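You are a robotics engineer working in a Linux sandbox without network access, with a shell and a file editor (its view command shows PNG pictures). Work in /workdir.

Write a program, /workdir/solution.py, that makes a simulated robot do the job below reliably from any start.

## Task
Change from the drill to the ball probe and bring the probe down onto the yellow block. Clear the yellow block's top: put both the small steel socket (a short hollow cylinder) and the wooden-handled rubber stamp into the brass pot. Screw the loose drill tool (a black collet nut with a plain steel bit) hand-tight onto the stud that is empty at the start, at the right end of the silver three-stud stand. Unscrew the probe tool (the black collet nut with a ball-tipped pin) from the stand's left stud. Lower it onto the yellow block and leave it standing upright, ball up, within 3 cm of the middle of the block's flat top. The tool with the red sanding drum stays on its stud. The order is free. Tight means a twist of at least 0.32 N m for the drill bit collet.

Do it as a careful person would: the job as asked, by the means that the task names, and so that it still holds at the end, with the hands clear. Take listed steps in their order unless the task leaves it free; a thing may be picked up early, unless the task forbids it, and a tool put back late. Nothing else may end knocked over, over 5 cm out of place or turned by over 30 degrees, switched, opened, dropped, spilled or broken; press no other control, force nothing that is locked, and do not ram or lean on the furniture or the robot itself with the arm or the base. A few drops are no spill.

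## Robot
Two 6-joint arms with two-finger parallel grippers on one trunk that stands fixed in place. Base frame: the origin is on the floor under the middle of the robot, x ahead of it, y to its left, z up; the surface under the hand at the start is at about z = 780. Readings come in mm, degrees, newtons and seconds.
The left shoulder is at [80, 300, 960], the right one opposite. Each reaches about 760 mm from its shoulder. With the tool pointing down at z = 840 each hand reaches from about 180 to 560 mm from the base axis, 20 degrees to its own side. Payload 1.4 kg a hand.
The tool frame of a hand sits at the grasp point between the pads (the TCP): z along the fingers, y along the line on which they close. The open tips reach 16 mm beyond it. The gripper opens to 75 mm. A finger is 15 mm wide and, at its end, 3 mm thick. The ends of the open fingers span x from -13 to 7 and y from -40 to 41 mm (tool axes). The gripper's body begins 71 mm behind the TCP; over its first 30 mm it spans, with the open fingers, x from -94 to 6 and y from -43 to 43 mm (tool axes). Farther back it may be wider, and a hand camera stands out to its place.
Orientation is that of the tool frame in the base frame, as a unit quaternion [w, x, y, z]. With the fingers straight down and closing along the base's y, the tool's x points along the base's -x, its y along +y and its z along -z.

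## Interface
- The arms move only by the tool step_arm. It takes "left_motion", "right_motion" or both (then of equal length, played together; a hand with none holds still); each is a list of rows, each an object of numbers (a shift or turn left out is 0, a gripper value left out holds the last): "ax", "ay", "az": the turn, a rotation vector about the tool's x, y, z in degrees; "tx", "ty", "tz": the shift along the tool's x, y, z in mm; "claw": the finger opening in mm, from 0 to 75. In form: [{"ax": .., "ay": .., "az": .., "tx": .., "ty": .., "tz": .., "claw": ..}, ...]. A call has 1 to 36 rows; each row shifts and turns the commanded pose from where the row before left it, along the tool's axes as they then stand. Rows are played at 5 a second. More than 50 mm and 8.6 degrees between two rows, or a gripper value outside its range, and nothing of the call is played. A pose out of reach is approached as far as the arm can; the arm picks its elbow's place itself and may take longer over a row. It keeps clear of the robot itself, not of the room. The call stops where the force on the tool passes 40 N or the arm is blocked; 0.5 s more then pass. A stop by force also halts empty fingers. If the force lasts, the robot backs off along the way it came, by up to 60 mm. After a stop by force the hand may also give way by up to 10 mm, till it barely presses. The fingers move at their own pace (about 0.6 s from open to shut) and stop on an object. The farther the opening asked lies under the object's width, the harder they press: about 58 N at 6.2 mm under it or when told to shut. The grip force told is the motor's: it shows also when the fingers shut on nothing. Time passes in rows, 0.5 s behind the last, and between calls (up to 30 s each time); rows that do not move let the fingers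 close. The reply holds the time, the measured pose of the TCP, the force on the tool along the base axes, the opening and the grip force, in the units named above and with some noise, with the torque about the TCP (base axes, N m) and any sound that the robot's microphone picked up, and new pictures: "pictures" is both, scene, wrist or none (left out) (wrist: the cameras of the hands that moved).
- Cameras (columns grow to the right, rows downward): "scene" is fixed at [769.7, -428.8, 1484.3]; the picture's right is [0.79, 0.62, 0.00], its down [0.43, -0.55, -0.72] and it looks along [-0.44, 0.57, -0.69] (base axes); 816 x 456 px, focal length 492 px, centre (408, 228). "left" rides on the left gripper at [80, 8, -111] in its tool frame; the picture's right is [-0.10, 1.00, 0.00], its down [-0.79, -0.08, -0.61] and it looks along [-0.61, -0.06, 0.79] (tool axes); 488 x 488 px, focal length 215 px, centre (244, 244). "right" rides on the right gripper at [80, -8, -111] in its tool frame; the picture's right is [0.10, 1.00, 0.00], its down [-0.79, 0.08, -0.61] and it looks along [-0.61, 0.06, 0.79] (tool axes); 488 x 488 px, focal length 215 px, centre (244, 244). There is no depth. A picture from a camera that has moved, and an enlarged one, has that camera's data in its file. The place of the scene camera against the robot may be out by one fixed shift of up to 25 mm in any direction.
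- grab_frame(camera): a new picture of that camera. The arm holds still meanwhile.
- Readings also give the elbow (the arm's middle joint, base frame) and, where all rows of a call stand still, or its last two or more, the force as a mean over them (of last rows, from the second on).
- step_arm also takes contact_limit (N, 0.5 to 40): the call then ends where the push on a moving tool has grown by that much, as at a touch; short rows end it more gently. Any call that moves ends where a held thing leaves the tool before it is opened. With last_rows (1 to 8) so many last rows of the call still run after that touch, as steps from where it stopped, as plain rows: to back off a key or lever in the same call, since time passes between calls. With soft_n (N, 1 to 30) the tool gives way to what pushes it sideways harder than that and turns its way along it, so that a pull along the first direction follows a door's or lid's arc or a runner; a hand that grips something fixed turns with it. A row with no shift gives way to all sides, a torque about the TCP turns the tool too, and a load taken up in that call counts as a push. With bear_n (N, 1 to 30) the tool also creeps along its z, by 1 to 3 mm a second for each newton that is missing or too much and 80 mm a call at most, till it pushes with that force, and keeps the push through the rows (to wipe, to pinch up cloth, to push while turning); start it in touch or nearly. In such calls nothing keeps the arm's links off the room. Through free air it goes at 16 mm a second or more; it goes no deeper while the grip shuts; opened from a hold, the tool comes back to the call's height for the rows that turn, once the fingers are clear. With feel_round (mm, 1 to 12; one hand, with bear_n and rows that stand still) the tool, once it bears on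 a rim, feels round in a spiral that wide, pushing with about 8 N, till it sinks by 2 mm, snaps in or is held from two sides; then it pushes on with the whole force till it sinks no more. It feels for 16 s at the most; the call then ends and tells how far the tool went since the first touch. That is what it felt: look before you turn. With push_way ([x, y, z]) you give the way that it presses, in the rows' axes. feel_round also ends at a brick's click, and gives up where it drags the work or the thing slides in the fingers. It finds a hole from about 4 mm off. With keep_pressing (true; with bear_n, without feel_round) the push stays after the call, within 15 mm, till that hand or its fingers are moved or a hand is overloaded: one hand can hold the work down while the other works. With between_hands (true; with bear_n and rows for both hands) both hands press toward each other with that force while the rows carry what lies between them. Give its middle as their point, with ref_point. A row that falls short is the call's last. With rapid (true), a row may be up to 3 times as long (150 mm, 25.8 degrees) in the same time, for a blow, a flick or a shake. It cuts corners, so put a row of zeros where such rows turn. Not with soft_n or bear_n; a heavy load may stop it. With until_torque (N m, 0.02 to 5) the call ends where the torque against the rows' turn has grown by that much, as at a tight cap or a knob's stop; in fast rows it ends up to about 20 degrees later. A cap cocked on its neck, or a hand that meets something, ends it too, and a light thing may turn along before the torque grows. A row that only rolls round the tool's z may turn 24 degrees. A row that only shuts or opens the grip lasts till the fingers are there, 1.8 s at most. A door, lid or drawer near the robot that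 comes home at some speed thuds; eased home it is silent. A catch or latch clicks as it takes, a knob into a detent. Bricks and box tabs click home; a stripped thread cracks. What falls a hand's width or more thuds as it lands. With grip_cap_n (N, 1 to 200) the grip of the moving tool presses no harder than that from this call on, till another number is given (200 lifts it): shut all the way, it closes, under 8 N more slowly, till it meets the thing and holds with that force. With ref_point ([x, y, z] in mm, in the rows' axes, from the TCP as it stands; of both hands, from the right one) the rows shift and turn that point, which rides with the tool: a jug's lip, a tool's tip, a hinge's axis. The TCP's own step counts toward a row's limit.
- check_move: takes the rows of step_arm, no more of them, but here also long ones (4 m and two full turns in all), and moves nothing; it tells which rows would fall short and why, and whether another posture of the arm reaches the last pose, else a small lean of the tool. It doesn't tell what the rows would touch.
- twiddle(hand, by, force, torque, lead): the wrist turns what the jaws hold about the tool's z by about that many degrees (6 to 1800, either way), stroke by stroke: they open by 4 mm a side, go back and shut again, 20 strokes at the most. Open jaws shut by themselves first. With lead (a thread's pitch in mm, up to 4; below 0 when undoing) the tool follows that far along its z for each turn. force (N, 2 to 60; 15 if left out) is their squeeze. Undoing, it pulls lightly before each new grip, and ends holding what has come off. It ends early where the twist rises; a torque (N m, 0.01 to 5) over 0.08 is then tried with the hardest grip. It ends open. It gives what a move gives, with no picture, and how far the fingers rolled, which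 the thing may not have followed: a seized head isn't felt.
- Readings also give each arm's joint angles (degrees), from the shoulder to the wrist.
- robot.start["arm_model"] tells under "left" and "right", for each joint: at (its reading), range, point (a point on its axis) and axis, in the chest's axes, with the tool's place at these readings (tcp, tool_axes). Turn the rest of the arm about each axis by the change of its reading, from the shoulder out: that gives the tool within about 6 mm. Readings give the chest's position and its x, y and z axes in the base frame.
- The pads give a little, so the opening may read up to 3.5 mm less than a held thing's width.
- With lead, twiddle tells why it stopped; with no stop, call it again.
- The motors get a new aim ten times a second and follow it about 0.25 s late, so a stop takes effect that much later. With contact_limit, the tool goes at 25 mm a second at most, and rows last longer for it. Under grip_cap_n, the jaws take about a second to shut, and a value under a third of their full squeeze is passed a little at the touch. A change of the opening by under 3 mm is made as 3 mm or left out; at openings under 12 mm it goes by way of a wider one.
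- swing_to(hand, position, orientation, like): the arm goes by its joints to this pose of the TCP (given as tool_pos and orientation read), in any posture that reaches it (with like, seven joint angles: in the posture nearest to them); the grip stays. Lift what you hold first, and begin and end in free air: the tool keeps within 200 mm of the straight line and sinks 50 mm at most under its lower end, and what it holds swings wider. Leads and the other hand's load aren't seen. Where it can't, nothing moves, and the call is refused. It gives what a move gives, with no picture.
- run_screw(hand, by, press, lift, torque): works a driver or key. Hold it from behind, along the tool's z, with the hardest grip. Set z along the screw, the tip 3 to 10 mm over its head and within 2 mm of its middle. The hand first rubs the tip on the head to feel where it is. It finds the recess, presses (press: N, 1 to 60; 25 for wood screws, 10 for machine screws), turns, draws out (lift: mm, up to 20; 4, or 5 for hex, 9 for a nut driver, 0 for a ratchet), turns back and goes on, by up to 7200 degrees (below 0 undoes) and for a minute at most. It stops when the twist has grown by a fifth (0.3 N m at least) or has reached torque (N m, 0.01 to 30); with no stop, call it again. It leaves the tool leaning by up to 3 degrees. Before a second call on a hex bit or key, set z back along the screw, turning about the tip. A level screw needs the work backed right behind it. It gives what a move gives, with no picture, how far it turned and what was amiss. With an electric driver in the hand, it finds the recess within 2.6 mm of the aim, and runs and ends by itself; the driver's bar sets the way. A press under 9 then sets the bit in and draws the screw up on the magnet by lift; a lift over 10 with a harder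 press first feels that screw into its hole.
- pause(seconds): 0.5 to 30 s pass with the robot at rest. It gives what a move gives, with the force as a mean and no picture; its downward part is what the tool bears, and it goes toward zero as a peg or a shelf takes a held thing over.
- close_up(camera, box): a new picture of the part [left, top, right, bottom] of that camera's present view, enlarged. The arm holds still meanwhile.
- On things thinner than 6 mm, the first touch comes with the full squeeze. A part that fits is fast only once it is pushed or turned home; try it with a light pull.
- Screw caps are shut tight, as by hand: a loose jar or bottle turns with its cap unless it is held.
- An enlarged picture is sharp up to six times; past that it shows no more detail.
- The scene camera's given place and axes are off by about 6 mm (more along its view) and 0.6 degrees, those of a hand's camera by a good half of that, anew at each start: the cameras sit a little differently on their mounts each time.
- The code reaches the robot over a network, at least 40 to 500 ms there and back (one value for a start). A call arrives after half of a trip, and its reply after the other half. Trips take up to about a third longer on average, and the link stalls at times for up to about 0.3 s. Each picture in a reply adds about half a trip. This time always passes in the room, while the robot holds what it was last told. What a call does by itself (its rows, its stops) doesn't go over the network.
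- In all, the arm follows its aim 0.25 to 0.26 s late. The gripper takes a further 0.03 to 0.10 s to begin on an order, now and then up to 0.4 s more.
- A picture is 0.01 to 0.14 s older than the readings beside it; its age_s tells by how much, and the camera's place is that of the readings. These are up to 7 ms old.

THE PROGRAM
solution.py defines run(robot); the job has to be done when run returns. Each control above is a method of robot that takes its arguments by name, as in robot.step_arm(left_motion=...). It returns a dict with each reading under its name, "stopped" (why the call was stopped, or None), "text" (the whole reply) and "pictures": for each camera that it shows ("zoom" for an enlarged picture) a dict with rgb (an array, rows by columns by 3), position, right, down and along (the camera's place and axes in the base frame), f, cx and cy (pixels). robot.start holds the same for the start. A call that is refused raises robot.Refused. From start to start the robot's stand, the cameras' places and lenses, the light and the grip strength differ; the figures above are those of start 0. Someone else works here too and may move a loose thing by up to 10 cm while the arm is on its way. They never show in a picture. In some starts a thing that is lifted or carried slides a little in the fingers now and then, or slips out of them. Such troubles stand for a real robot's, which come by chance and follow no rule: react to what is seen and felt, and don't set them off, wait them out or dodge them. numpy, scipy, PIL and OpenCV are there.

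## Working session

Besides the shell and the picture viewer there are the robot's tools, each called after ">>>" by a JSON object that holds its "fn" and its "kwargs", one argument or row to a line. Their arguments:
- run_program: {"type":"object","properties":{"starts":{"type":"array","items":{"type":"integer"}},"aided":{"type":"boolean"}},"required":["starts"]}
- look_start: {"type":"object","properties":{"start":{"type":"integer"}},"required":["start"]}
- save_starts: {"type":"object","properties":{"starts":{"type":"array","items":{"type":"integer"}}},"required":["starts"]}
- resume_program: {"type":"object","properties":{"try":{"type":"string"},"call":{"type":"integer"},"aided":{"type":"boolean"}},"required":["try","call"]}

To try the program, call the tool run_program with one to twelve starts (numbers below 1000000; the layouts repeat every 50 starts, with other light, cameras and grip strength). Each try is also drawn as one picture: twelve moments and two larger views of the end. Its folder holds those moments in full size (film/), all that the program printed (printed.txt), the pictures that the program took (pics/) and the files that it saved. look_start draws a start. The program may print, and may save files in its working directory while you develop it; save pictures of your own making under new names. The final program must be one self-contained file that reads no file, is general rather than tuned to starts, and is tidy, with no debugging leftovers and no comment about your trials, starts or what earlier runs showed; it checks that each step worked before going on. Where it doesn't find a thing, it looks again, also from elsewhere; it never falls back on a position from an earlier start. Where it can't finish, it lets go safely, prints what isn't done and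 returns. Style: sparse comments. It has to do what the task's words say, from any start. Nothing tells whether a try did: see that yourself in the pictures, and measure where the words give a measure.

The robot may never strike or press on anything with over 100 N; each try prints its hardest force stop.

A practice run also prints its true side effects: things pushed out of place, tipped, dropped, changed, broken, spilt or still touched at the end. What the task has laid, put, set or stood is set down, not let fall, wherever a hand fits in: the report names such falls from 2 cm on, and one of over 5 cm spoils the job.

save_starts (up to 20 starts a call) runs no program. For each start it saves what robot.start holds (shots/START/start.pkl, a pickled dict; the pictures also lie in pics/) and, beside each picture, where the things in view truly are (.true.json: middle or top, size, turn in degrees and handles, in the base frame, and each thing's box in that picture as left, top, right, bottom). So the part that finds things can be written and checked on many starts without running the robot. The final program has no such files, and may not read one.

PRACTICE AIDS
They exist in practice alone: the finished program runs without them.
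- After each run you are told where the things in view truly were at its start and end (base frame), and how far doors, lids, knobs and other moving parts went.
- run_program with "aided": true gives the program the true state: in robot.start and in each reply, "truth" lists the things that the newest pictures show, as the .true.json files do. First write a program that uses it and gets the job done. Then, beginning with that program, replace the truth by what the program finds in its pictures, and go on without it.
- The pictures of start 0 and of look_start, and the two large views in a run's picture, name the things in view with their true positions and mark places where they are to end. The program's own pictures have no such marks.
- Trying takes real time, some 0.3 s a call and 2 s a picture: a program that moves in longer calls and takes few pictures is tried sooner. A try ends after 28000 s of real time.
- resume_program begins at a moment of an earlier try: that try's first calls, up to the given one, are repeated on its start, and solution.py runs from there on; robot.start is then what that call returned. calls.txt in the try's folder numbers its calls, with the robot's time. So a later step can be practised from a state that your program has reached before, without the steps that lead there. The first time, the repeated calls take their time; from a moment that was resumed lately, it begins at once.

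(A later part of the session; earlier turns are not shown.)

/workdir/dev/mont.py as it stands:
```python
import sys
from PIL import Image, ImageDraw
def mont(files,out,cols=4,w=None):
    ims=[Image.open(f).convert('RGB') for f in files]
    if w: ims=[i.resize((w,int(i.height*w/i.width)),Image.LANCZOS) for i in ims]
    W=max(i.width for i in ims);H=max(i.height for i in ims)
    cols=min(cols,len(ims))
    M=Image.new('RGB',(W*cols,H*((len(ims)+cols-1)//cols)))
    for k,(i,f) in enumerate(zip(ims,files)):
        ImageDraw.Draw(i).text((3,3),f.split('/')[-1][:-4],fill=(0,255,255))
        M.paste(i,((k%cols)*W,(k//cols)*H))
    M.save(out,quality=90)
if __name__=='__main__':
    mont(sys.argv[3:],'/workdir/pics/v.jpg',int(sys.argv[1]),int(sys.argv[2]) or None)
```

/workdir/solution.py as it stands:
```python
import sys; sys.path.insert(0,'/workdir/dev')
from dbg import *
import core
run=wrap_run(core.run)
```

>>> {"fn": "run_program", "kwargs": {
  "starts": [60,61,62,63,64,65,66,67,68,69,71,76]
}}

```text
start 60: the program ran to its end; ended at 732 s after 376 calls; force stops 0; side effects: none; picture: runs/029_start60/film.png
truly, at the start (base frame, mm): socket middle [580.0, 144.0, 852.0], turned -90.0 degrees; brass oil pot middle [600.0, -120.0, 820.0], turned -90.0 degrees; rubber stamp middle [580.0, 78.0, 872.0], turned -90.0 degrees; right collet stud middle [400.0, -5.0, 809.0], turned -90.0 degrees; left collet stud middle [400.0, 165.0, 809.0], turned -90.0 degrees; ball probe collet middle [400.0, 165.0, 853.0], turned -90.0 degrees; yellow block top top [580.0, 110.0, 835.0], turned 0.0 degrees; sanding block middle [380.0, 480.0, 795.0], turned -80.0 degrees; sanding drum collet middle [400.0, 80.0, 853.0], turned -90.0 degrees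; drill bit collet middle [490.0, -110.0, 817.0], turned -90.0 degrees; small yellow block middle [578.0, 110.0, 813.0], turned 0.0 degrees; index card middle [510.0, 640.0, 781.0], turned -95.0 degrees; molded cover middle [680.0, 570.0, 797.0], turned -86.0 degrees
truly, at the end (base frame, mm): socket middle [629.0, -104.0, 798.0], turned -140.0 degrees; brass oil pot middle [609.0, -117.0, 820.0], turned -90.0 degrees; rubber stamp middle [596.0, -120.0, 842.0], turned -105.0 degrees; right collet stud middle [400.0, -5.0, 809.0], turned -90.0 degrees; left collet stud middle [400.0, 165.0, 809.0], turned -90.0 degrees; ball probe collet middle [579.0, 108.0, 873.0], turned -138.0 degrees; yellow block top top [580.0, 110.0, 835.0], turned 0.0 degrees; sanding drum collet middle [400.0, 80.0, 853.0], turned -90.0 degrees; drill bit collet middle [400.0, -5.0, 853.0], turned -9.0 degrees; small yellow block middle [578.0, 110.0, 813.0], turned 0.0 degrees

start 61: the program ran to its end; ended at 624 s after 394 calls; force stops 0; side effects: none; picture: runs/029_start61/film.png
truly, at the start (base frame, mm): socket middle [680.0, 144.0, 852.0], turned -90.0 degrees; brass oil pot middle [700.0, -120.0, 820.0], turned -90.0 degrees; rubber stamp middle [680.0, 78.0, 872.0], turned -90.0 degrees; right collet stud middle [500.0, -5.0, 809.0], turned -90.0 degrees; left collet stud middle [500.0, 165.0, 809.0], turned -90.0 degrees; ball probe collet middle [500.0, 165.0, 853.0], turned -90.0 degrees; yellow block top top [680.0, 110.0, 835.0], turned 0.0 degrees; sanding block middle [480.0, 480.0, 795.0], turned -80.0 degrees; sanding drum collet middle [500.0, 80.0, 853.0], turned -90.0 degrees; drill bit collet middle [590.0, -110.0, 817.0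], turned -90.0 degrees; small yellow block middle [678.0, 110.0, 813.0], turned 0.0 degrees; sponge middle [480.0, 630.0, 796.0]; index card middle [610.0, 640.0, 781.0], turned -95.0 degrees
truly, at the end (base frame, mm): socket middle [728.0, -114.0, 798.0], turned -135.0 degrees; brass oil pot middle [707.0, -119.0, 820.0], turned -89.0 degrees; rubber stamp middle [694.0, -122.0, 842.0], turned -136.0 degrees; right collet stud middle [500.0, -5.0, 809.0], turned -90.0 degrees; left collet stud middle [500.0, 165.0, 809.0], turned -90.0 degrees; ball probe collet middle [694.0, 108.0, 873.0], turned -61.0 degrees; yellow block top top [680.0, 110.0, 835.0], turned 0.0 degrees; sanding block middle [480.0, 480.0, 795.0], turned -80.0 degrees; sanding drum collet middle [500.0, 80.0, 853.0], turned -90.0 degrees; drill bit collet middle [500.0, -5.0, 853.0], turned -12.0 degrees

start 62: the program ran to its end; ended at 540 s after 334 calls; force stops 0; side effects: none; picture: runs/029_start62/film.png
truly, at the start (base frame, mm): socket middle [630.0, 94.0, 852.0], turned -90.0 degrees; brass oil pot middle [650.0, -170.0, 820.0], turned -90.0 degrees; rubber stamp middle [630.0, 28.0, 872.0], turned -90.0 degrees; right collet stud middle [450.0, -55.0, 809.0], turned -90.0 degrees; left collet stud middle [450.0, 115.0, 809.0], turned -90.0 degrees; ball probe collet middle [450.0, 115.0, 853.0], turned -90.0 degrees; yellow block top top [630.0, 60.0, 835.0], turned 0.0 degrees; sanding block middle [430.0, 430.0, 795.0], turned -80.0 degrees; drill bit collet middle [540.0, -160.0, 817.0], turned -90.0 degrees; sanding drum collet middle [450.0, 30.0, 853.0], turned -90.0 degrees; sponge middle [430.0, 580.0, 796.0]; small yellow block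 middle [628.0, 60.0, 813.0], turned 0.0 degrees; index card middle [560.0, 590.0, 781.0], turned -95.0 degrees; molded cover middle [730.0, 520.0, 797.0], turned -86.0 degrees
truly, at the end (base frame, mm): socket middle [682.0, -164.0, 798.0], turned -114.0 degrees; brass oil pot middle [664.0, -169.0, 820.0], turned -88.0 degrees; rubber stamp middle [651.0, -174.0, 844.0], turned -106.0 degrees; right collet stud middle [450.0, -55.0, 809.0], turned -90.0 degrees; left collet stud middle [450.0, 115.0, 809.0], turned -90.0 degrees; ball probe collet middle [642.0, 59.0, 873.0], turned -74.0 degrees; yellow block top top [630.0, 60.0, 835.0], turned 0.0 degrees; sanding block middle [430.0, 430.0, 795.0], turned -80.0 degrees; drill bit collet middle [450.0, -55.0, 853.0], turned -11.0 degrees; sanding drum collet middle [450.0, 30.0, 853.0], turned -90.0 degrees

start 63: the program ran to its end; ended at 585 s after 377 calls; force stops 0; side effects: none; picture: runs/029_start63/film.png
truly, at the start (base frame, mm): socket middle [630.0, 194.0, 852.0], turned -90.0 degrees; brass oil pot middle [650.0, -70.0, 820.0], turned -90.0 degrees; rubber stamp middle [630.0, 128.0, 872.0], turned -90.0 degrees; right collet stud middle [450.0, 45.0, 809.0], turned -90.0 degrees; left collet stud middle [450.0, 215.0, 809.0], turned -90.0 degrees; ball probe collet middle [450.0, 215.0, 853.0], turned -90.0 degrees; yellow block top top [630.0, 160.0, 835.0], turned 0.0 degrees; sanding drum collet middle [450.0, 130.0, 853.0], turned -90.0 degrees; sanding block middle [430.0, 530.0, 795.0], turned -80.0 degrees; small yellow block middle [628.0, 160.0, 813.0], turned 0.0 degrees; drill bit collet middle [540.0, -60.0, 817.0], turned -90.0 degrees;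 sponge middle [430.0, 680.0, 796.0]; index card middle [560.0, 690.0, 781.0], turned -95.0 degrees
truly, at the end (base frame, mm): socket middle [683.0, -60.0, 798.0], turned -37.0 degrees; brass oil pot middle [660.0, -67.0, 820.0], turned -89.0 degrees; rubber stamp middle [653.0, -67.0, 847.0], turned -104.0 degrees; right collet stud middle [450.0, 45.0, 809.0], turned -90.0 degrees; left collet stud middle [450.0, 215.0, 809.0], turned -90.0 degrees; ball probe collet middle [632.0, 159.0, 873.0], turned -21.0 degrees; yellow block top top [630.0, 160.0, 835.0], turned 0.0 degrees; sanding block middle [430.0, 530.0, 795.0], turned -80.0 degrees; sanding drum collet middle [450.0, 130.0, 853.0], turned -90.0 degrees; drill bit collet middle [450.0, 45.0, 853.0], turned -15.0 degrees; sponge middle [430.0, 680.0, 796.0]; small yellow block middle [628.0, 160.0, 813.0], turned 0.0 degrees

start 64: the program ran to its end; ended at 661 s after 363 calls; force stops 0; side effects: none; picture: runs/029_start64/film.png
truly, at the start (base frame, mm): socket middle [630.0, 144.0, 852.0], turned -90.0 degrees; brass oil pot middle [650.0, -120.0, 820.0], turned -90.0 degrees; rubber stamp middle [630.0, 78.0, 872.0], turned -90.0 degrees; right collet stud middle [450.0, -5.0, 809.0], turned -90.0 degrees; left collet stud middle [450.0, 165.0, 809.0], turned -90.0 degrees; ball probe collet middle [450.0, 165.0, 853.0], turned -90.0 degrees; sanding block middle [430.0, 480.0, 795.0], turned -80.0 degrees; sanding drum collet middle [450.0, 80.0, 853.0], turned -90.0 degrees; drill bit collet middle [540.0, -110.0, 817.0], turned -90.0 degrees; small yellow block middle [628.0, 110.0, 813.0], turned 0.0 degrees; sponge middle [430.0, 630.0, 796.0]; index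 card middle [560.0, 640.0, 781.0], turned -95.0 degrees; molded cover middle [730.0, 570.0, 797.0], turned -86.0 degrees
truly, at the end (base frame, mm): socket middle [675.0, -116.0, 798.0], turned -124.0 degrees; brass oil pot middle [655.0, -121.0, 820.0], turned -90.0 degrees; rubber stamp middle [642.0, -124.0, 843.0], turned -103.0 degrees; right collet stud middle [450.0, -5.0, 809.0], turned -90.0 degrees; left collet stud middle [450.0, 165.0, 809.0], turned -90.0 degrees; ball probe collet middle [636.0, 108.0, 873.0], turned -43.0 degrees; yellow block top top [630.0, 110.0, 835.0], turned 0.0 degrees; sanding block middle [430.0, 480.0, 795.0], turned -80.0 degrees; sanding drum collet middle [450.0, 80.0, 853.0], turned -90.0 degrees; sponge middle [430.0, 630.0, 796.0]; drill bit collet middle [450.0, -5.0, 853.0], turned -16.0 degrees; index card middle [560.0, 640.0, 781.0], turned -95.0 degrees

start 65: the program ran to its end; ended at 723 s after 347 calls; force stops 0; side effects: probe collet tipped; probe collet on the floor; picture: runs/029_start65/film.png
truly, at the start (base frame, mm): socket middle [580.0, 144.0, 852.0], turned -90.0 degrees; brass oil pot middle [600.0, -120.0, 820.0], turned -90.0 degrees; rubber stamp middle [580.0, 78.0, 872.0], turned -90.0 degrees; right collet stud middle [400.0, -5.0, 809.0], turned -90.0 degrees; left collet stud middle [400.0, 165.0, 809.0], turned -90.0 degrees; ball probe collet middle [400.0, 165.0, 853.0], turned -90.0 degrees; yellow block top top [580.0, 110.0, 835.0], turned 0.0 degrees; sanding block middle [380.0, 480.0, 795.0], turned -80.0 degrees; sanding drum collet middle [400.0, 80.0, 853.0], turned -90.0 degrees; drill bit collet middle [490.0, -110.0, 817.0], turned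 -90.0 degrees; small yellow block middle [578.0, 110.0, 813.0], turned 0.0 degrees; index card middle [510.0, 640.0, 781.0], turned -95.0 degrees; molded cover middle [680.0, 570.0, 797.0], turned -86.0 degrees; scrap tin middle [800.0, 350.0, 818.0], turned -90.0 degrees
truly, at the end (base frame, mm): socket middle [626.0, -105.0, 798.0], turned -119.0 degrees; brass oil pot middle [606.0, -119.0, 820.0], turned -90.0 degrees; rubber stamp middle [595.0, -126.0, 841.0], turned -106.0 degrees; right collet stud middle [400.0, -5.0, 809.0], turned -90.0 degrees; left collet stud middle [400.0, 165.0, 809.0], turned -90.0 degrees; ball probe collet middle [217.0, 155.0, 14.0], turned -81.0 degrees; yellow block top top [580.0, 110.0, 835.0], turned 0.0 degrees; sanding block middle [380.0, 480.0, 795.0], turned -80.0 degrees; sanding drum collet middle [400.0, 80.0, 853.0], turned -90.0 degrees; drill bit collet middle [400.0, -5.0, 853.0], turned -13.0 degrees; small yellow block middle [578.0, 110.0, 813.0], turned 0.0 degrees
Not done: stand the probe tool on the block (the probe tool does not show on the stand).

start 66: the program ran to its end; ended at 616 s after 400 calls; force stops 0; side effects: none; picture: runs/029_start66/film.png
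truly, at the start (base frame, mm): socket middle [680.0, 144.0, 852.0], turned -90.0 degrees; brass oil pot middle [700.0, -120.0, 820.0], turned -90.0 degrees; rubber stamp middle [680.0, 78.0, 872.0], turned -90.0 degrees; right collet stud middle [500.0, -5.0, 809.0], turned -90.0 degrees; left collet stud middle [500.0, 165.0, 809.0], turned -90.0 degrees; ball probe collet middle [500.0, 165.0, 853.0], turned -90.0 degrees; yellow block top top [680.0, 110.0, 835.0], turned 0.0 degrees; sanding block middle [480.0, 480.0, 795.0], turned -80.0 degrees; sanding drum collet middle [500.0, 80.0, 853.0], turned -90.0 degrees; drill bit collet middle [590.0, -110.0, 817.0], turned -90.0 degrees; small yellow block middle [678.0, 110.0, 813.0], turned 0.0 degrees; index card middle [610.0, 640.0, 781.0], turned -95.0 degrees
truly, at the end (base frame, mm): socket middle [730.0, -113.0, 798.0], turned -125.0 degrees; brass oil pot middle [706.0, -118.0, 820.0], turned -89.0 degrees; rubber stamp middle [693.0, -122.0, 841.0], turned -134.0 degrees; right collet stud middle [500.0, -5.0, 809.0], turned -90.0 degrees; left collet stud middle [500.0, 165.0, 809.0], turned -90.0 degrees; ball probe collet middle [690.0, 111.0, 873.0], turned -125.0 degrees; yellow block top top [680.0, 110.0, 835.0], turned 0.0 degrees; sanding drum collet middle [500.0, 80.0, 853.0], turned -90.0 degrees; drill bit collet middle [500.0, -5.0, 853.0], turned -18.0 degrees

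start 67: the program ran to its end; ended at 671 s after 361 calls; force stops 0; side effects: none; picture: runs/029_start67/film.png
truly, at the start (base frame, mm): socket middle [630.0, 94.0, 852.0], turned -90.0 degrees; brass oil pot middle [650.0, -170.0, 820.0], turned -90.0 degrees; rubber stamp middle [630.0, 28.0, 872.0], turned -90.0 degrees; right collet stud middle [450.0, -55.0, 809.0], turned -90.0 degrees; left collet stud middle [450.0, 115.0, 809.0], turned -90.0 degrees; ball probe collet middle [450.0, 115.0, 853.0], turned -90.0 degrees; yellow block top top [630.0, 60.0, 835.0], turned 0.0 degrees; sanding block middle [430.0, 430.0, 795.0], turned -80.0 degrees; drill bit collet middle [540.0, -160.0, 817.0], turned -90.0 degrees; sanding drum collet middle [450.0, 30.0, 853.0], turned -90.0 degrees; sponge middle [430.0, 580.0, 796.0]; small yellow block middle [628.0, 60.0, 813.0], turned 0.0 degrees; index card middle [560.0, 590.0, 781.0], turned -95.0 degrees; molded cover middle [730.0, 520.0, 797.0], turned -86.0 degrees
truly, at the end (base frame, mm): socket middle [682.0, -167.0, 798.0], turned -126.0 degrees; brass oil pot middle [659.0, -172.0, 820.0], turned -88.0 degrees; rubber stamp middle [646.0, -175.0, 841.0], turned -109.0 degrees; right collet stud middle [450.0, -55.0, 809.0], turned -90.0 degrees; left collet stud middle [450.0, 115.0, 809.0], turned -90.0 degrees; ball probe collet middle [635.0, 59.0, 873.0], turned -24.0 degrees; yellow block top top [630.0, 60.0, 835.0], turned 0.0 degrees; drill bit collet middle [450.0, -55.0, 853.0], turned -10.0 degrees; sanding drum collet middle [450.0, 30.0, 853.0], turned -90.0 degrees

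start 68: the program ran to its end; ended at 670 s after 400 calls; force stops 0; side effects: none; picture: runs/029_start68/film.png
truly, at the start (base frame, mm): socket middle [630.0, 194.0, 852.0], turned -90.0 degrees; brass oil pot middle [650.0, -70.0, 820.0], turned -90.0 degrees; rubber stamp middle [630.0, 128.0, 872.0], turned -90.0 degrees; right collet stud middle [450.0, 45.0, 809.0], turned -90.0 degrees; left collet stud middle [450.0, 215.0, 809.0], turned -90.0 degrees; ball probe collet middle [450.0, 215.0, 853.0], turned -90.0 degrees; yellow block top top [630.0, 160.0, 835.0], turned 0.0 degrees; sanding drum collet middle [450.0, 130.0, 853.0], turned -90.0 degrees; sanding block middle [430.0, 530.0, 795.0], turned -80.0 degrees; small yellow block middle [628.0, 160.0, 813.0], turned 0.0 degrees; drill bit collet middle [540.0, -60.0, 817.0], turned -90.0 degrees; sponge middle [430.0, 680.0, 796.0]; index card middle [560.0, 690.0, 781.0], turned -95.0 degrees
truly, at the end (base frame, mm): socket middle [673.0, -64.0, 798.0], turned -125.0 degrees; brass oil pot middle [651.0, -75.0, 820.0], turned -85.0 degrees; rubber stamp middle [639.0, -80.0, 841.0], turned -135.0 degrees; right collet stud middle [450.0, 45.0, 809.0], turned -90.0 degrees; left collet stud middle [450.0, 215.0, 809.0], turned -90.0 degrees; ball probe collet middle [635.0, 161.0, 873.0], turned -47.0 degrees; yellow block top top [630.0, 160.0, 835.0], turned 0.0 degrees; sanding block middle [430.0, 530.0, 795.0], turned -80.0 degrees; sanding drum collet middle [450.0, 130.0, 853.0], turned -90.0 degrees; drill bit collet middle [450.0, 45.0, 853.0], turned -17.0 degrees; sponge middle [430.0, 680.0, 796.0]; small yellow block middle [628.0, 160.0, 813.0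], turned 0.0 degrees

start 69: the program ran to its end; ended at 602 s after 361 calls; force stops 0; side effects: none; picture: runs/029_start69/film.png
truly, at the start (base frame, mm): socket middle [630.0, 144.0, 852.0], turned -90.0 degrees; brass oil pot middle [650.0, -120.0, 820.0], turned -90.0 degrees; rubber stamp middle [630.0, 78.0, 872.0], turned -90.0 degrees; right collet stud middle [450.0, -5.0, 809.0], turned -90.0 degrees; left collet stud middle [450.0, 165.0, 809.0], turned -90.0 degrees; ball probe collet middle [450.0, 165.0, 853.0], turned -90.0 degrees; yellow block top top [630.0, 110.0, 835.0], turned 0.0 degrees; sanding block middle [430.0, 480.0, 795.0], turned -80.0 degrees; sanding drum collet middle [450.0, 80.0, 853.0], turned -90.0 degrees; drill bit collet middle [540.0, -110.0, 817.0], turned -90.0 degrees; small yellow block middle [628.0, 110.0, 813.0], turned 0.0 degrees; index card middle [560.0, 640.0, 781.0], turned -95.0 degrees; molded cover middle [730.0, 570.0, 797.0], turned -86.0 degrees
truly, at the end (base frame, mm): socket middle [661.0, -128.0, 792.0], turned -53.0 degrees; brass oil pot middle [660.0, -118.0, 820.0], turned -89.0 degrees; rubber stamp middle [658.0, -118.0, 844.0], turned -107.0 degrees; right collet stud middle [450.0, -5.0, 809.0], turned -90.0 degrees; left collet stud middle [450.0, 165.0, 809.0], turned -90.0 degrees; ball probe collet middle [632.0, 111.0, 873.0], turned -22.0 degrees; yellow block top top [630.0, 110.0, 835.0], turned 0.0 degrees; sanding drum collet middle [450.0, 80.0, 853.0], turned -90.0 degrees; drill bit collet middle [450.0, -5.0, 853.0], turned -16.0 degrees

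start 71: the program ran to its end; ended at 1133 s after 737 calls; force stops 0; side effects: none; picture: runs/029_start71/film.png
truly, at the start (base frame, mm): socket middle [680.0, 144.0, 852.0], turned -90.0 degrees; brass oil pot middle [700.0, -120.0, 820.0], turned -90.0 degrees; rubber stamp middle [680.0, 78.0, 872.0], turned -90.0 degrees; right collet stud middle [500.0, -5.0, 809.0], turned -90.0 degrees; left collet stud middle [500.0, 165.0, 809.0], turned -90.0 degrees; ball probe collet middle [500.0, 165.0, 853.0], turned -90.0 degrees; yellow block top top [680.0, 110.0, 835.0], turned 0.0 degrees; sanding block middle [480.0, 480.0, 795.0], turned -80.0 degrees; sanding drum collet middle [500.0, 80.0, 853.0], turned -90.0 degrees; drill bit collet middle [590.0, -110.0, 817.0], turned -90.0 degrees; small yellow block middle [678.0, 110.0, 813.0], turned 0.0 degrees; sponge middle [480.0, 630.0, 796.0]; index card middle [610.0, 640.0, 781.0], turned -95.0 degrees
truly, at the end (base frame, mm): brass oil pot middle [706.0, -120.0, 820.0], turned -88.0 degrees; rubber stamp middle [705.0, -120.0, 843.0], turned -133.0 degrees; right collet stud middle [500.0, -5.0, 809.0], turned -90.0 degrees; left collet stud middle [500.0, 165.0, 809.0], turned -90.0 degrees; ball probe collet middle [689.0, 110.0, 873.0], turned -20.0 degrees; yellow block top top [680.0, 110.0, 835.0], turned 0.0 degrees; sanding block middle [480.0, 480.0, 795.0], turned -80.0 degrees; sanding drum collet middle [500.0, 80.0, 853.0], turned -90.0 degrees; sponge middle [480.0, 630.0, 796.0]; drill bit collet middle [500.0, -5.0, 853.0], turned -12.0 degrees
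Not done: put the socket into the pot (the socket was not found).

start 76: the program ran to its end; ended at 1014 s after 656 calls; force stops 0; side effects: none; picture: runs/029_start76/film.png
truly, at the start (base frame, mm): socket middle [680.0, 144.0, 852.0], turned -90.0 degrees; brass oil pot middle [700.0, -120.0, 820.0], turned -90.0 degrees; rubber stamp middle [680.0, 78.0, 872.0], turned -90.0 degrees; right collet stud middle [500.0, -5.0, 809.0], turned -90.0 degrees; left collet stud middle [500.0, 165.0, 809.0], turned -90.0 degrees; ball probe collet middle [500.0, 165.0, 853.0], turned -90.0 degrees; yellow block top top [680.0, 110.0, 835.0], turned 0.0 degrees; sanding block middle [480.0, 480.0, 795.0], turned -80.0 degrees; sanding drum collet middle [500.0, 80.0, 853.0], turned -90.0 degrees; drill bit collet middle [590.0, -110.0, 817.0], turned -90.0 degrees; small yellow block middle [678.0, 110.0, 813.0], turned 0.0 degrees; sponge middle [480.0, 630.0, 796.0]; index card middle [610.0, 640.0, 781.0], turned -95.0 degrees
truly, at the end (base frame, mm): brass oil pot middle [699.0, -123.0, 820.0], turned -87.0 degrees; rubber stamp middle [702.0, -51.0, 802.0], turned -146.0 degrees; right collet stud middle [500.0, -5.0, 809.0], turned -90.0 degrees; left collet stud middle [500.0, 165.0, 809.0], turned -90.0 degrees; ball probe collet middle [688.0, 110.0, 873.0], turned -136.0 degrees; yellow block top top [680.0, 110.0, 835.0], turned 0.0 degrees; sanding block middle [480.0, 480.0, 795.0], turned -80.0 degrees; sanding drum collet middle [500.0, 80.0, 853.0], turned -90.0 degrees; sponge middle [480.0, 630.0, 796.0]; drill bit collet middle [500.0, -5.0, 853.0], turned -12.0 degrees
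Not done: put the stamp into the pot (the stamp was not found).
```

```bash
cd /workdir; cp dev/final_028.py solution.py; for s in 65 71 76; do echo == $s; grep -nE "^X[>!]" runs/029_start$s/log.txt | cut -c1-110 | awk '{k=$0; sub(/^[0-9]+:/,"",k); if(k!=p) print; p=k}' | head -48 | tail -n +12 | tr '\n' ';'; echo; done; echo; grep -E "^X!" runs/029_start6[0-46-9]/log.txt | cut -c1-150
```

```text
== 65
163:X> pass_over socket;164:X> carry socket;165:X> pick socket;179:X> set_down;192:X> release 16 41.0;197:X> pick socket;212:X> socket_release;229:X> release 5 110;234:X> search brass pot;235:X> search socket;238:X> let_go;239:X> put_in_pot stamp;240:X> search brass pot;241:X> search stamp;242:X> pick stamp;257:X> stamp_release;283:X> release 10 110;288:X> search brass pot;289:X> search stamp;317:X> let_go;318:X> move_probe;319:X> grip_on_stud probe tool 1 -93.54354072603876;330:X> unscrew probe tool 1;438:X! unscrew: the fingers missed the probe tool;439:X! move_probe: the fingers missed the probe tool;440:X> back_off;442:X> move_probe;443:X> grip_on_stud probe tool 1 -94.2376195850829;447:X! grip_on_stud: the probe tool does not show on the stand;448:X! move_probe: the probe tool does not show on the stand;449:X> back_off;451:X> let_go;452:X> move_probe;453:X> grip_on_stud probe tool 1 -94.2376195850829;457:X! grip_on_stud: the probe tool does not show on the stand;458:X! move_probe: the probe tool does not show on the stand;459:X> back_off;
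== 71
174:X> pass_over socket;175:X> carry socket;176:X> pick socket;193:X> set_down;206:X> release 16 41.0;211:X> pick socket;216:X! pick: the socket was not where it had been;217:X! put_in_pot: the socket was not where it had been;218:X> back_off;220:X> put_in_pot socket;221:X> search brass pot;222:X> search socket;223:X> pick socket;238:X> socket_release;257:X> release 5 110;262:X> search brass pot;263:X> search socket;344:X! put_in_pot: the socket is not in the pot;345:X> back_off;347:X> put_in_pot socket;348:X> search brass pot;349:X> search socket;350:X> pick socket;355:X! pick: the socket was not where it had been;356:X! put_in_pot: the socket was not where it had been;357:X> back_off;359:X> let_go;360:X> put_in_pot socket;361:X> search brass pot;362:X> search socket;435:X> pick socket;440:X! pick: the socket was not where it had been;441:X! put_in_pot: the socket was not where it had been;442:X> back_off;444:X> let_go;445:X> put_in_pot socket;446:X> search brass pot;
== 76
171:X> pass_over socket;172:X> carry socket;173:X> pick socket;192:X> set_down;205:X> release 16 41.0;210:X> pick socket;225:X> socket_release;245:X> release 5 110;250:X> search brass pot;251:X> search socket;254:X> let_go;255:X> put_in_pot stamp;256:X> search brass pot;257:X> search stamp;258:X> pass_over stamp;259:X> carry stamp;260:X> pick stamp;275:X> set_down;290:X> release 16 46.7;295:X> pick stamp;312:X> stamp_release;315:X! put_in_pot: the stamp slipped out of the fingers;316:X> back_off;319:X> put_in_pot stamp;320:X> search brass pot;321:X> search stamp;406:X! search: the stamp was not found;407:X! put_in_pot: the stamp was not found;408:X> back_off;410:X> let_go;411:X> put_in_pot stamp;412:X> search brass pot;413:X> search stamp;498:X! search: the stamp was not found;499:X! put_in_pot: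 the stamp was not found;500:X> back_off;502:X> let_go;

runs/029_start60/log.txt:X! pick: the socket was not where it had been
runs/029_start60/log.txt:X! carry: the socket was not where it had been
runs/029_start60/log.txt:X! pass_over: the socket was not where it had been
runs/029_start60/log.txt:X! put_in_pot: the socket was not where it had been
runs/029_start63/log.txt:X! pick: the socket was not where it had been
runs/029_start63/log.txt:X! carry: the socket was not where it had been
runs/029_start63/log.txt:X! pass_over: the socket was not where it had been
runs/029_start63/log.txt:X! put_in_pot: the socket was not where it had been
runs/029_start64/log.txt:X! pick: the socket was not where it had been
runs/029_start64/log.txt:X! put_in_pot: the socket was not where it had been
runs/029_start69/log.txt:X! pick: the socket was not where it had been
runs/029_start69/log.txt:X! put_in_pot: the socket was not where it had been
```

```bash
cd /workdir; sed -n '395,447p' runs/029_start65/log.txt | cut -c1-190; ls runs/029_start65/film
```

```text
#273 t=582.2 step_arm l n=1   p=[398.7, 161.1, 842.8] F=[-0.8, 1.8, -14.1] M=[0.38, 0.01, -0.06] w=41.0 g=50.3
#274 t=583.4 step_arm l n=1   p=[398.9, 160.6, 843.5] F=[6.3, -2.1, -14.6] M=[0.29, -0.01, -0.07] w=41.0 g=50.9
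#275 t=584.8 step_arm l n=2   p=[398.8, 160.4, 841.9] F=[4.8, -3.1, 3.7] M=[0.17, 0.3, 0.02] w=41.0 g=50.2
#276 t=586.4 step_arm l n=2 [57.5]  p=[395.6, 160.1, 838.0] F=[-0.4, 2.1, 1.2] M=[0.08, -0.04, -0.05] w=57.1 g=0.1
#277 t=590.5 step_arm l n=15   p=[400.2, 166.1, 843.2] F=[-7.7, 0.5, 0.6] M=[0.06, -0.06, 0.07] w=57.1 g=0.0
#278 t=591.7 step_arm l n=1   p=[398.9, 166.9, 841.8] F=[-2.3, 0.4, 1.0] M=[0.02, -0.01, 0.03] w=57.1 g=0.1
#279 t=593.3 step_arm l n=2 [0.0]  p=[398.8, 166.5, 841.7] F=[-4.2, -0.3, -0.4] M=[-0.06, -0.07, -0.01] w=41.2 g=49.8
#280 t=597.4 step_arm l n=15   p=[399.3, 160.7, 842.2] F=[-4.4, 3.5, 0.1] M=[0.12, -0.15, -0.13] w=41.2 g=49.8
#281 t=599.0 step_arm l n=3   p=[399.0, 161.1, 843.5] F=[-1.8, 4.5, -11.9] M=[0.25, 0.03, -0.09] w=41.2 g=49.7
#282 t=600.2 step_arm l n=1   p=[398.7, 161.6, 843.7] F=[-3.1, 3.8, -14.2] M=[0.22, -0.09, -0.13] w=41.2 g=49.3
#283 t=601.4 step_arm l n=1   p=[398.7, 161.4, 844.0] F=[3.6, -0.9, -17.4] M=[0.3, -0.09, -0.04] w=41.2 g=49.4
#284 t=602.9 step_arm l n=2   p=[399.0, 161.0, 842.1] F=[1.7, 0.5, 1.7] M=[0.14, 0.25, 0.04] w=41.2 g=49.8
#285 t=604.5 step_arm l n=2 [57.5]  p=[399.0, 159.9, 842.1] F=[0.9, -0.9, 1.4] M=[0.07, -0.01, 0.01] w=57.2 g=0.1
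#286 t=608.7 step_arm l n=16   p=[397.7, 166.5, 842.7] F=[-5.3, 0.2, -0.2] M=[0.06, -0.04, 0.04] w=57.2 g=0.0
#287 t=609.9 step_arm l n=1   p=[399.1, 167.6, 841.7] F=[0.5, -0.2, 1.4] M=[0.05, 0.01, -0.01] w=57.2 g=0.1
#288 t=612.0 step_arm l n=2 [0.0]  p=[399.0, 167.5, 841.7] F=[0.4, -1.3, 2.3] M=[0.08, 0.03, 0.0] w=41.0 g=50.1
#289 t=616.1 step_arm l n=15   p=[398.6, 160.7, 842.5] F=[-1.2, 0.9, 0.2] M=[0.59, 0.38, -0.1] w=41.0 g=50.3
#290 t=617.7 step_arm l n=3   p=[398.5, 160.9, 843.6] F=[1.0, 0.3, -10.6] M=[0.46, 0.2, -0.1] w=41.0 g=49.7
#291 t=618.9 step_arm l n=1   p=[398.2, 161.2, 843.9] F=[0.2, 1.4, -15.0] M=[0.45, 0.14, -0.09] w=41.0 g=49.6
#292 t=620.1 step_arm l n=1   p=[397.6, 160.8, 844.0] F=[3.2, 0.8, -15.6] M=[0.41, 0.13, -0.07] w=41.0 g=49.7
#293 t=621.5 step_arm l n=2   p=[398.4, 160.4, 842.7] F=[-0.4, 1.2, 1.9] M=[0.33, 0.33, -0.05] w=41.0 g=49.9
#294 t=623.1 step_arm l n=2 [57.5]  p=[395.9, 159.2, 841.1] F=[1.5, -0.3, 1.4] M=[0.08, 0.01, -0.01] w=58.0 g=0.0
#295 t=627.1 step_arm l n=15   p=[398.2, 166.9, 841.4] F=[-1.2, -0.4, 0.6] M=[0.05, 0.0, 0.02] w=58.0 g=0.0
#296 t=629.3 step_arm l n=2 [0.0]  p=[399.1, 167.4, 841.6] F=[-2.0, -0.1, 0.0] M=[0.09, -0.04, 0.04] w=41.0 g=50.3
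#297 t=633.3 step_arm l n=15   p=[398.9, 160.7, 842.0] F=[-3.2, 2.8, 0.3] M=[0.44, 0.07, -0.11] w=41.0 g=50.2
#298 t=634.9 step_arm l n=3   p=[398.8, 160.6, 843.0] F=[4.8, -1.2, -9.2] M=[0.49, 0.06, -0.11] w=41.0 g=50.6
#299 t=636.1 step_arm l n=1   p=[398.6, 161.0, 843.3] F=[1.7, 0.0, -13.9] M=[0.41, 0.0, -0.12] w=41.0 g=50.1
#300 t=637.3 step_arm l n=1   p=[397.9, 161.1, 843.4] F=[1.2, 1.5, -15.7] M=[0.31, -0.01, -0.12] w=41.0 g=50.1
#301 t=638.7 step_arm l n=2   p=[398.7, 160.3, 841.9] F=[3.4, 0.0, 2.4] M=[0.29, 0.35, -0.02] w=41.0 g=49.9
#302 t=640.5 step_arm l n=2 [57.5]  p=[396.9, 158.6, 840.9] F=[3.5, -0.7, 1.0] M=[0.06, -0.02, -0.05] w=57.1 g=0.1
#303 t=644.6 step_arm l n=15   p=[395.0, 167.0, 842.9] F=[-3.7, -0.1, -1.4] M=[0.08, -0.02, 0.05] w=57.1 g=0.2
#304 t=645.8 step_arm l n=1   p=[398.6, 167.0, 843.1] F=[-7.2, 1.4, -0.3] M=[-0.01, -0.01, 0.03] w=57.1 g=0.0
#305 t=647.9 step_arm l n=2 [0.0]  p=[399.2, 167.1, 843.1] F=[-4.4, 0.4, -0.2] M=[0.0, -0.22, 0.04] w=41.2 g=50.2
#306 t=652.0 step_arm l n=15   p=[398.9, 160.7, 843.7] F=[-2.4, 2.0, 0.8] M=[0.35, -0.03, -0.08] w=41.2 g=49.4
#307 t=653.6 step_arm l n=3   p=[399.0, 160.9, 845.0] F=[-0.9, 1.0, -11.7] M=[0.4, -0.02, -0.09] w=41.2 g=49.7
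#308 t=654.8 step_arm l n=1   p=[398.7, 160.9, 845.1] F=[1.2, 1.2, -13.1] M=[0.41, 0.08, -0.12] w=41.2 g=50.2
#309 t=656.0 step_arm l n=1   p=[398.3, 161.1, 845.4] F=[0.1, 4.3, -15.5] M=[0.31, -0.07, -0.1] w=41.2 g=50.0
#310 t=657.5 step_arm l n=2   p=[396.2, 158.0, 844.1] F=[2.4, -0.3, 3.2] M=[0.02, 0.07, -0.05] w=41.2 g=49.7
#311 t=659.1 step_arm l n=2 [57.5]  p=[396.0, 158.5, 842.5] F=[-1.8, 1.7, 0.3] M=[0.05, -0.01, -0.03] w=57.2 g=0.1
#312 t=663.1 step_arm l n=15   p=[398.2, 166.0, 843.7] F=[-2.9, 0.1, 0.5] M=[0.07, -0.03, 0.03] w=57.2 g=0.0 heard: thud, thud
#313 t=664.3 step_arm l n=1   p=[399.0, 167.4, 842.8] F=[-4.3, 0.4, -0.1] M=[-0.04, -0.02, 0.0] w=57.2 g=0.2
#314 t=666.1 step_arm l n=2 [0.0]  p=[399.2, 168.1, 842.9] F=[-3.6, 0.1, 0.4] M=[0.05, -0.04, 0.03] w=0.0 g=38.8
#315 t=667.9 step_arm l n=2 [59.5]  p=[398.7, 167.8, 842.7] F=[-1.2, -0.1, -0.2] M=[-0.03, 0.03, -0.01] w=59.4 g=0.1
X! unscrew: the fingers missed the probe tool
X! move_probe: the fingers missed the probe tool
X> back_off
#316 t=670.3 step_arm l n=7   p=[399.6, 168.3, 904.1] F=[1.3, -0.8, -2.1] M=[0.01, -0.06, -0.02] w=59.4 g=0.1
X> move_probe
X> grip_on_stud probe tool 1 -94.2376195850829
#317 t=672.0 step_arm l n=2 [63.5]  p=[397.8, 167.6, 929.0] F=[-4.6, 0.9, -3.3] M=[0.0, -0.05, 0.06] w=63.4 g=0.0
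#318 close_up {'camera': 'left', 'box': [163, 83, 311, 231]}
   detect[72] probe tool [387.3 163.  815.6] [ 0.   0.  -0.3] share 0.28 0.2s
X! grip_on_stud: the probe tool does not show on the stand
00_0s.png
01_22s.png
02_55s.png
03_92s.png
04_121s.png
05_159s.png
06_216s.png
07_270s.png
08_347s.png
09_489s.png
10_604s.png
11_723s.png
```

```bash
cd /workdir; sed -n '238,275p;335,356p' runs/029_start71/log.txt | cut -c1-170; echo; sed -n '295,326p' runs/029_start76/log.txt | cut -c1-170
```

```text
X> socket_release
X< socket_release [13.7  7.3 65.4] tilt 53 low 45 3.8s
#167 t=304.5 step_arm r n=11   p=[716.1, -112.2, 919.5] F=[-15.6, -3.2, -1.5] M=[0.09, -0.06, -0.01] w=17.2 g=52.8
#168 close_up {'camera': 'right', 'box': [196, 190, 287, 281]}
   fit[42] socket [ 7.1  0.  15.7] [  68.7 -109.9  -35. ] moved [-0.1 -0.   0.1 -0.  -0.3  0. ] share 0.98
#169 close_up {'camera': 'right', 'box': [107, 0, 410, 303]}
   detect[43] brass pot [ 693.1 -119.2  781.2] [-0.3  0.8  0. ] share 0.99 0.3s
X> socket_release
X< socket_release [14.8  4.3 65.3] tilt 53 low 47 4.2s
#170 t=310.9 step_arm r n=4   p=[715.4, -117.1, 890.3] F=[13.3, 3.8, 0.2] M=[-0.02, 0.07, 0.06] w=17.2 g=52.7
#171 t=311.9 step_arm r n=1   p=[714.6, -115.1, 886.8] F=[17.0, 4.3, -1.0] M=[-0.12, 0.05, 0.0] w=17.2 g=53.1
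#172 close_up {'camera': 'right', 'box': [137, 14, 369, 246]}
   detect[44] brass pot [ 694.2 -116.   784.8] [ 0.3 -0.3  0. ] share 0.98 0.2s
X> socket_release
X< socket_release [10.9  3.2 65.3] tilt 53 low 51 4.4s
#173 t=317.6 step_arm r n=1   p=[712.3, -114.3, 886.4] F=[10.0, 2.4, -0.7] M=[-0.07, 0.08, 0.02] w=17.2 g=53.1
#174 t=318.4 step_arm r n=1   p=[711.7, -111.2, 888.5] F=[2.0, 1.2, -1.9] M=[0.01, -0.03, 0.01] w=17.2 g=53.3
#175 t=320.1 step_arm r n=5   p=[711.4, -110.3, 863.6] F=[-10.6, -4.2, 1.2] M=[0.02, -0.07, 0.02] w=17.0 g=53.4
#176 t=320.9 step_arm r n=1   p=[710.6, -111.9, 853.9] F=[-3.7, -0.9, -0.1] M=[0.07, 0.05, 0.05] w=16.6 g=53.4
X> release 5 110
#177 t=322.1 step_arm r n=2 [21.6]  p=[711.1, -112.4, 853.9] F=[-7.9, -1.9, 0.3] M=[-0.03, 0.05, -0.01] w=21.4 g=0.0
#178 t=324.6 step_arm r n=9   p=[704.9, -114.1, 946.9] F=[-0.2, 0.3, -1.6] M=[0.05, -0.03, 0.0] w=21.4 g=0.0
#179 close_up {'camera': 'right', 'box': [138, 0, 376, 238]}
   detect[45] brass pot [ 694.2 -117.2  782.8] [ 0.  -0.2  0. ] share 1.00 0.3s
X> search brass pot
X> search socket
#180 close_up {'camera': 'right', 'box': [128, 0, 383, 255]}
   detect[46] brass pot [ 694.2 -117.2  782.7] [ 0.  -0.2  0. ] share 0.99 0.2s
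#181 t=329.9 step_arm r n=17   p=[300.3, -360.0, 983.2] F=[4.5, 1.1, 1.5] M=[0.0, -0.09, -0.04] w=21.4 g=0.1
#182 close_up {'camera': 'scene', 'box': [451, 343, 652, 455]}
   detect[47] brass pot [ 697.3 -138.7  793.9] [-0.4 -0.5  0. ] share 0.85 0.3s
#183 t=334.1 step_arm r n=15   p=[652.3, -121.0, 964.6] F=[2.5, -0.3, 1.1] M=[0.04, 0.11, 0.04] w=21.4 g=0.1
#184 close_up {'camera': 'right', 'box': [158, 23, 320, 186]}
   detect[48] brass pot [ 693.2 -118.3  781.9] [-0.4 -0.1  0. ] share 1.00 0.3s
#185 t=336.6 step_arm r n=6   p=[608.0, -74.0, 992.6] F=[-0.2, -1.2, -2.6] M=[0.01, 0.03, 0.06] w=21.4 g=0.0
#186 close_up {'camera': 'right', 'box': [165, 34, 300, 169]}
   detect[49] brass pot [ 693.8 -120.6  784.7] [-0.5 -0.5  0. ] share 1.00 0.3s
#187 t=341.1 step_arm r n=15   p=[297.7, -360.9, 984.2] F=[1.8, -0.4, 0.5] M=[-0.07, -0.02, -0.03] w=21.4 g=0.0
   detect[82] socket [893.6 -58.7 779.1] [0.1 0.3 0. ] share 0.27 0.2s
#215 close_up {'camera': 'left', 'box': [277, 146, 358, 227]}
   detect[83] socket lying [942.2 -64.  778. ] [-2.   4.7 40.2] share 0.32 0.2s
#216 close_up {'camera': 'left', 'box': [277, 144, 358, 225]}
   detect[84] socket lying [928.5 -52.6 780. ] [  0.7   1.7 -49.5] share 0.33 0.2s
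#217 close_up {'camera': 'left', 'box': [271, 142, 353, 224]}
   detect[85] socket [894.2 -58.5 778.9] [ 0.3 -0.  -0. ] share 0.26 0.2s
#218 close_up {'camera': 'left', 'box': [240, 155, 321, 236]}
   detect[86] socket [ 897.2 -148.1  786.3] [0.2 0.1 0. ] share 0.19 0.1s
X! put_in_pot: the socket is not in the pot
X> back_off
#219 t=388.7 step_arm l n=1   p=[550.0, -22.3, 988.4] F=[-1.9, 1.7, 0.2] M=[0.0, 0.01, 0.02] w=32.1 g=0.0
X> put_in_pot socket
X> search brass pot
X> search socket
X> pick socket
#220 t=392.8 step_arm l n=17   p=[302.9, 362.0, 978.4] F=[3.4, 0.0, 1.4] M=[0.05, -0.01, 0.01] w=32.1 g=0.1
#221 t=395.8 step_arm r n=12 [39.8]  p=[544.6, -194.1, 839.6] F=[-7.4, -2.9, 0.5] M=[0.03, 0.09, 0.01] w=39.5 g=0.0
#222 close_up {'camera': 'right', 'box': [182, 137, 298, 252]}
   detect[87] socket lying [ 572.6 -198.6  776.1] [  0.2   0.3 -10.2] share 0.50 0.3s
X! pick: the socket was not where it had been
X! put_in_pot: the socket was not where it had been

X> pick stamp
#204 t=354.9 step_arm l n=19   p=[299.0, 361.4, 984.5] F=[0.0, -1.7, -0.4] M=[0.05, -0.1, 0.0] w=45.9 g=0.2
#205 t=359.6 step_arm r n=19 [53.5]  p=[640.7, 21.7, 956.9] F=[1.3, 0.4, 0.3] M=[-0.04, 0.0, 0.02] w=53.3 g=0.1
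#206 close_up {'camera': 'right', 'box': [117, 2, 369, 255]}
   detect[50] stamp [633.   32.6 830.4] [  4.8   0.6 -32.8] share 0.92 0.6s
#207 t=361.8 step_arm r n=4   p=[630.7, 31.5, 921.2] F=[8.7, 4.4, 0.7] M=[-0.04, 0.12, 0.04] w=53.3 g=0.2
#208 t=362.7 step_arm r n=1   p=[631.8, 30.2, 917.6] F=[2.4, 1.4, 1.2] M=[-0.03, 0.11, 0.05] w=53.3 g=0.1
#209 t=363.5 step_arm r n=1   p=[632.7, 30.5, 919.8] F=[-6.5, -4.4, -1.0] M=[0.03, 0.0, -0.07] w=53.3 g=0.1
#210 close_up {'camera': 'right', 'box': [149, 92, 335, 278]}
   detect[51] stamp [632.5  31.2 830.5] [  4.6   0.6 -33.9] share 0.89 0.4s
#211 t=365.1 step_arm r n=2   p=[635.4, 30.5, 918.2] F=[-2.4, -1.0, 1.9] M=[-0.01, 0.1, -0.02] w=53.3 g=0.1
#212 t=366.0 step_arm r n=1   p=[635.2, 30.7, 912.9] F=[0.3, 0.0, 1.5] M=[0.02, 0.1, -0.01] w=53.3 g=0.1
#213 t=366.9 step_arm r n=1   p=[635.9, 31.7, 908.0] F=[4.4, 2.5, 3.5] M=[-0.02, 0.14, 0.0] w=53.3 g=0.1
#214 t=368.6 step_arm r n=2 [0.0]  p=[637.3, 31.8, 907.8] F=[2.4, 1.0, 0.9] M=[-0.06, 0.18, 0.02] w=30.0 g=50.6
#215 t=370.1 step_arm r n=4   p=[634.2, 30.3, 916.1] F=[-7.8, -4.7, -3.3] M=[0.04, -0.04, 0.02] w=30.0 g=51.0
#216 close_up {'camera': 'right', 'box': [140, 99, 347, 306]}
   fit[52] stamp [45.8  0.  43.3] [  67.8 -115.1  -31.7] moved [-1.4 -0.2  2.5 -1.5 -1.  -1.3] share 0.92
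X> stamp_release
X< stamp_release [-4.1 -0.9 82.9] tilt 50 low 19 0.0s
#217 t=372.3 step_arm r n=11   p=[635.9, 28.0, 970.4] F=[-3.0, -1.3, 0.0] M=[0.04, -0.01, -0.01] w=0.0 g=39.4 STOP stopped in row 5 (right hand): the held thing left the 
X! put_in_pot: the stamp slipped out of the fingers
X> back_off
#218 t=373.5 step_arm r n=2 [16.0]  p=[635.4, 27.5, 966.2] F=[5.2, 2.4, 2.1] M=[-0.05, 0.03, 0.0] w=15.9 g=0.0
#219 t=374.4 step_arm r n=1   p=[635.4, 27.5, 966.1] F=[4.5, 2.8, 1.5] M=[-0.02, 0.05, 0.02] w=15.9 g=0.1
X> put_in_pot stamp
X> search brass pot
X> search stamp
#220 grab_frame {'camera': 'right'}
   detect[53] stamp [724.3 -41.4 780.2] [ -0.1   0.  127.6] share 0.26 0.4s
   detect[54] stamp share 0.00 0.0s
   detect[55] stamp lying [716.3 -39.7 780.1] [ -0.9  -2.7 148.5] share 0.43 0.4s
   detect[56] stamp lying [730.2  83.3 828.9] [  4.6  -4.9 102.2] share 0.12 0.4s
```

```bash
cd /workdir; ls runs/029_start71/fit04[5-9]* runs/029_start71/fit05[0-2]* ; ls runs/029_start76/fit05[2-9]* runs/029_start76/fit06[0-9]*; python3 dev/mont.py 4 400 runs/029_start71/fit04[5-9]*.jpg runs/029_start71/fit050*.jpg runs/029_start71/fit087*.jpg runs/029_start76/film/11*.png runs/029_start76/fit055*.jpg runs/029_start76/fit057*.jpg runs/029_start65/film/10*.png runs/029_start65/film/11*.png
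```

```text
runs/029_start71/fit045_brass.jpg
runs/029_start71/fit046_brass.jpg
runs/029_start71/fit047_brass.jpg
runs/029_start71/fit048_brass.jpg
runs/029_start71/fit049_brass.jpg
runs/029_start71/fit050_brass.jpg
runs/029_start71/fit051_socket.jpg
runs/029_start71/fit052_socket.jpg
runs/029_start76/fit052_stampfit.jpg
runs/029_start76/fit053_stamp.jpg
runs/029_start76/fit054_stamp.jpg
runs/029_start76/fit055_stamp.jpg
runs/029_start76/fit056_stamp.jpg
runs/029_start76/fit057_stamp.jpg
runs/029_start76/fit058_stamp.jpg
runs/029_start76/fit059_stamp.jpg
runs/029_start76/fit060_stamp.jpg
runs/029_start76/fit061_stamp.jpg
runs/029_start76/fit062_stamp.jpg
runs/029_start76/fit063_stamp.jpg
runs/029_start76/fit064_stamp.jpg
runs/029_start76/fit065_stamp.jpg
runs/029_start76/fit066_stamp.jpg
runs/029_start76/fit067_stamp.jpg
runs/029_start76/fit068_stamp.jpg
runs/029_start76/fit069_stamp.jpg
```

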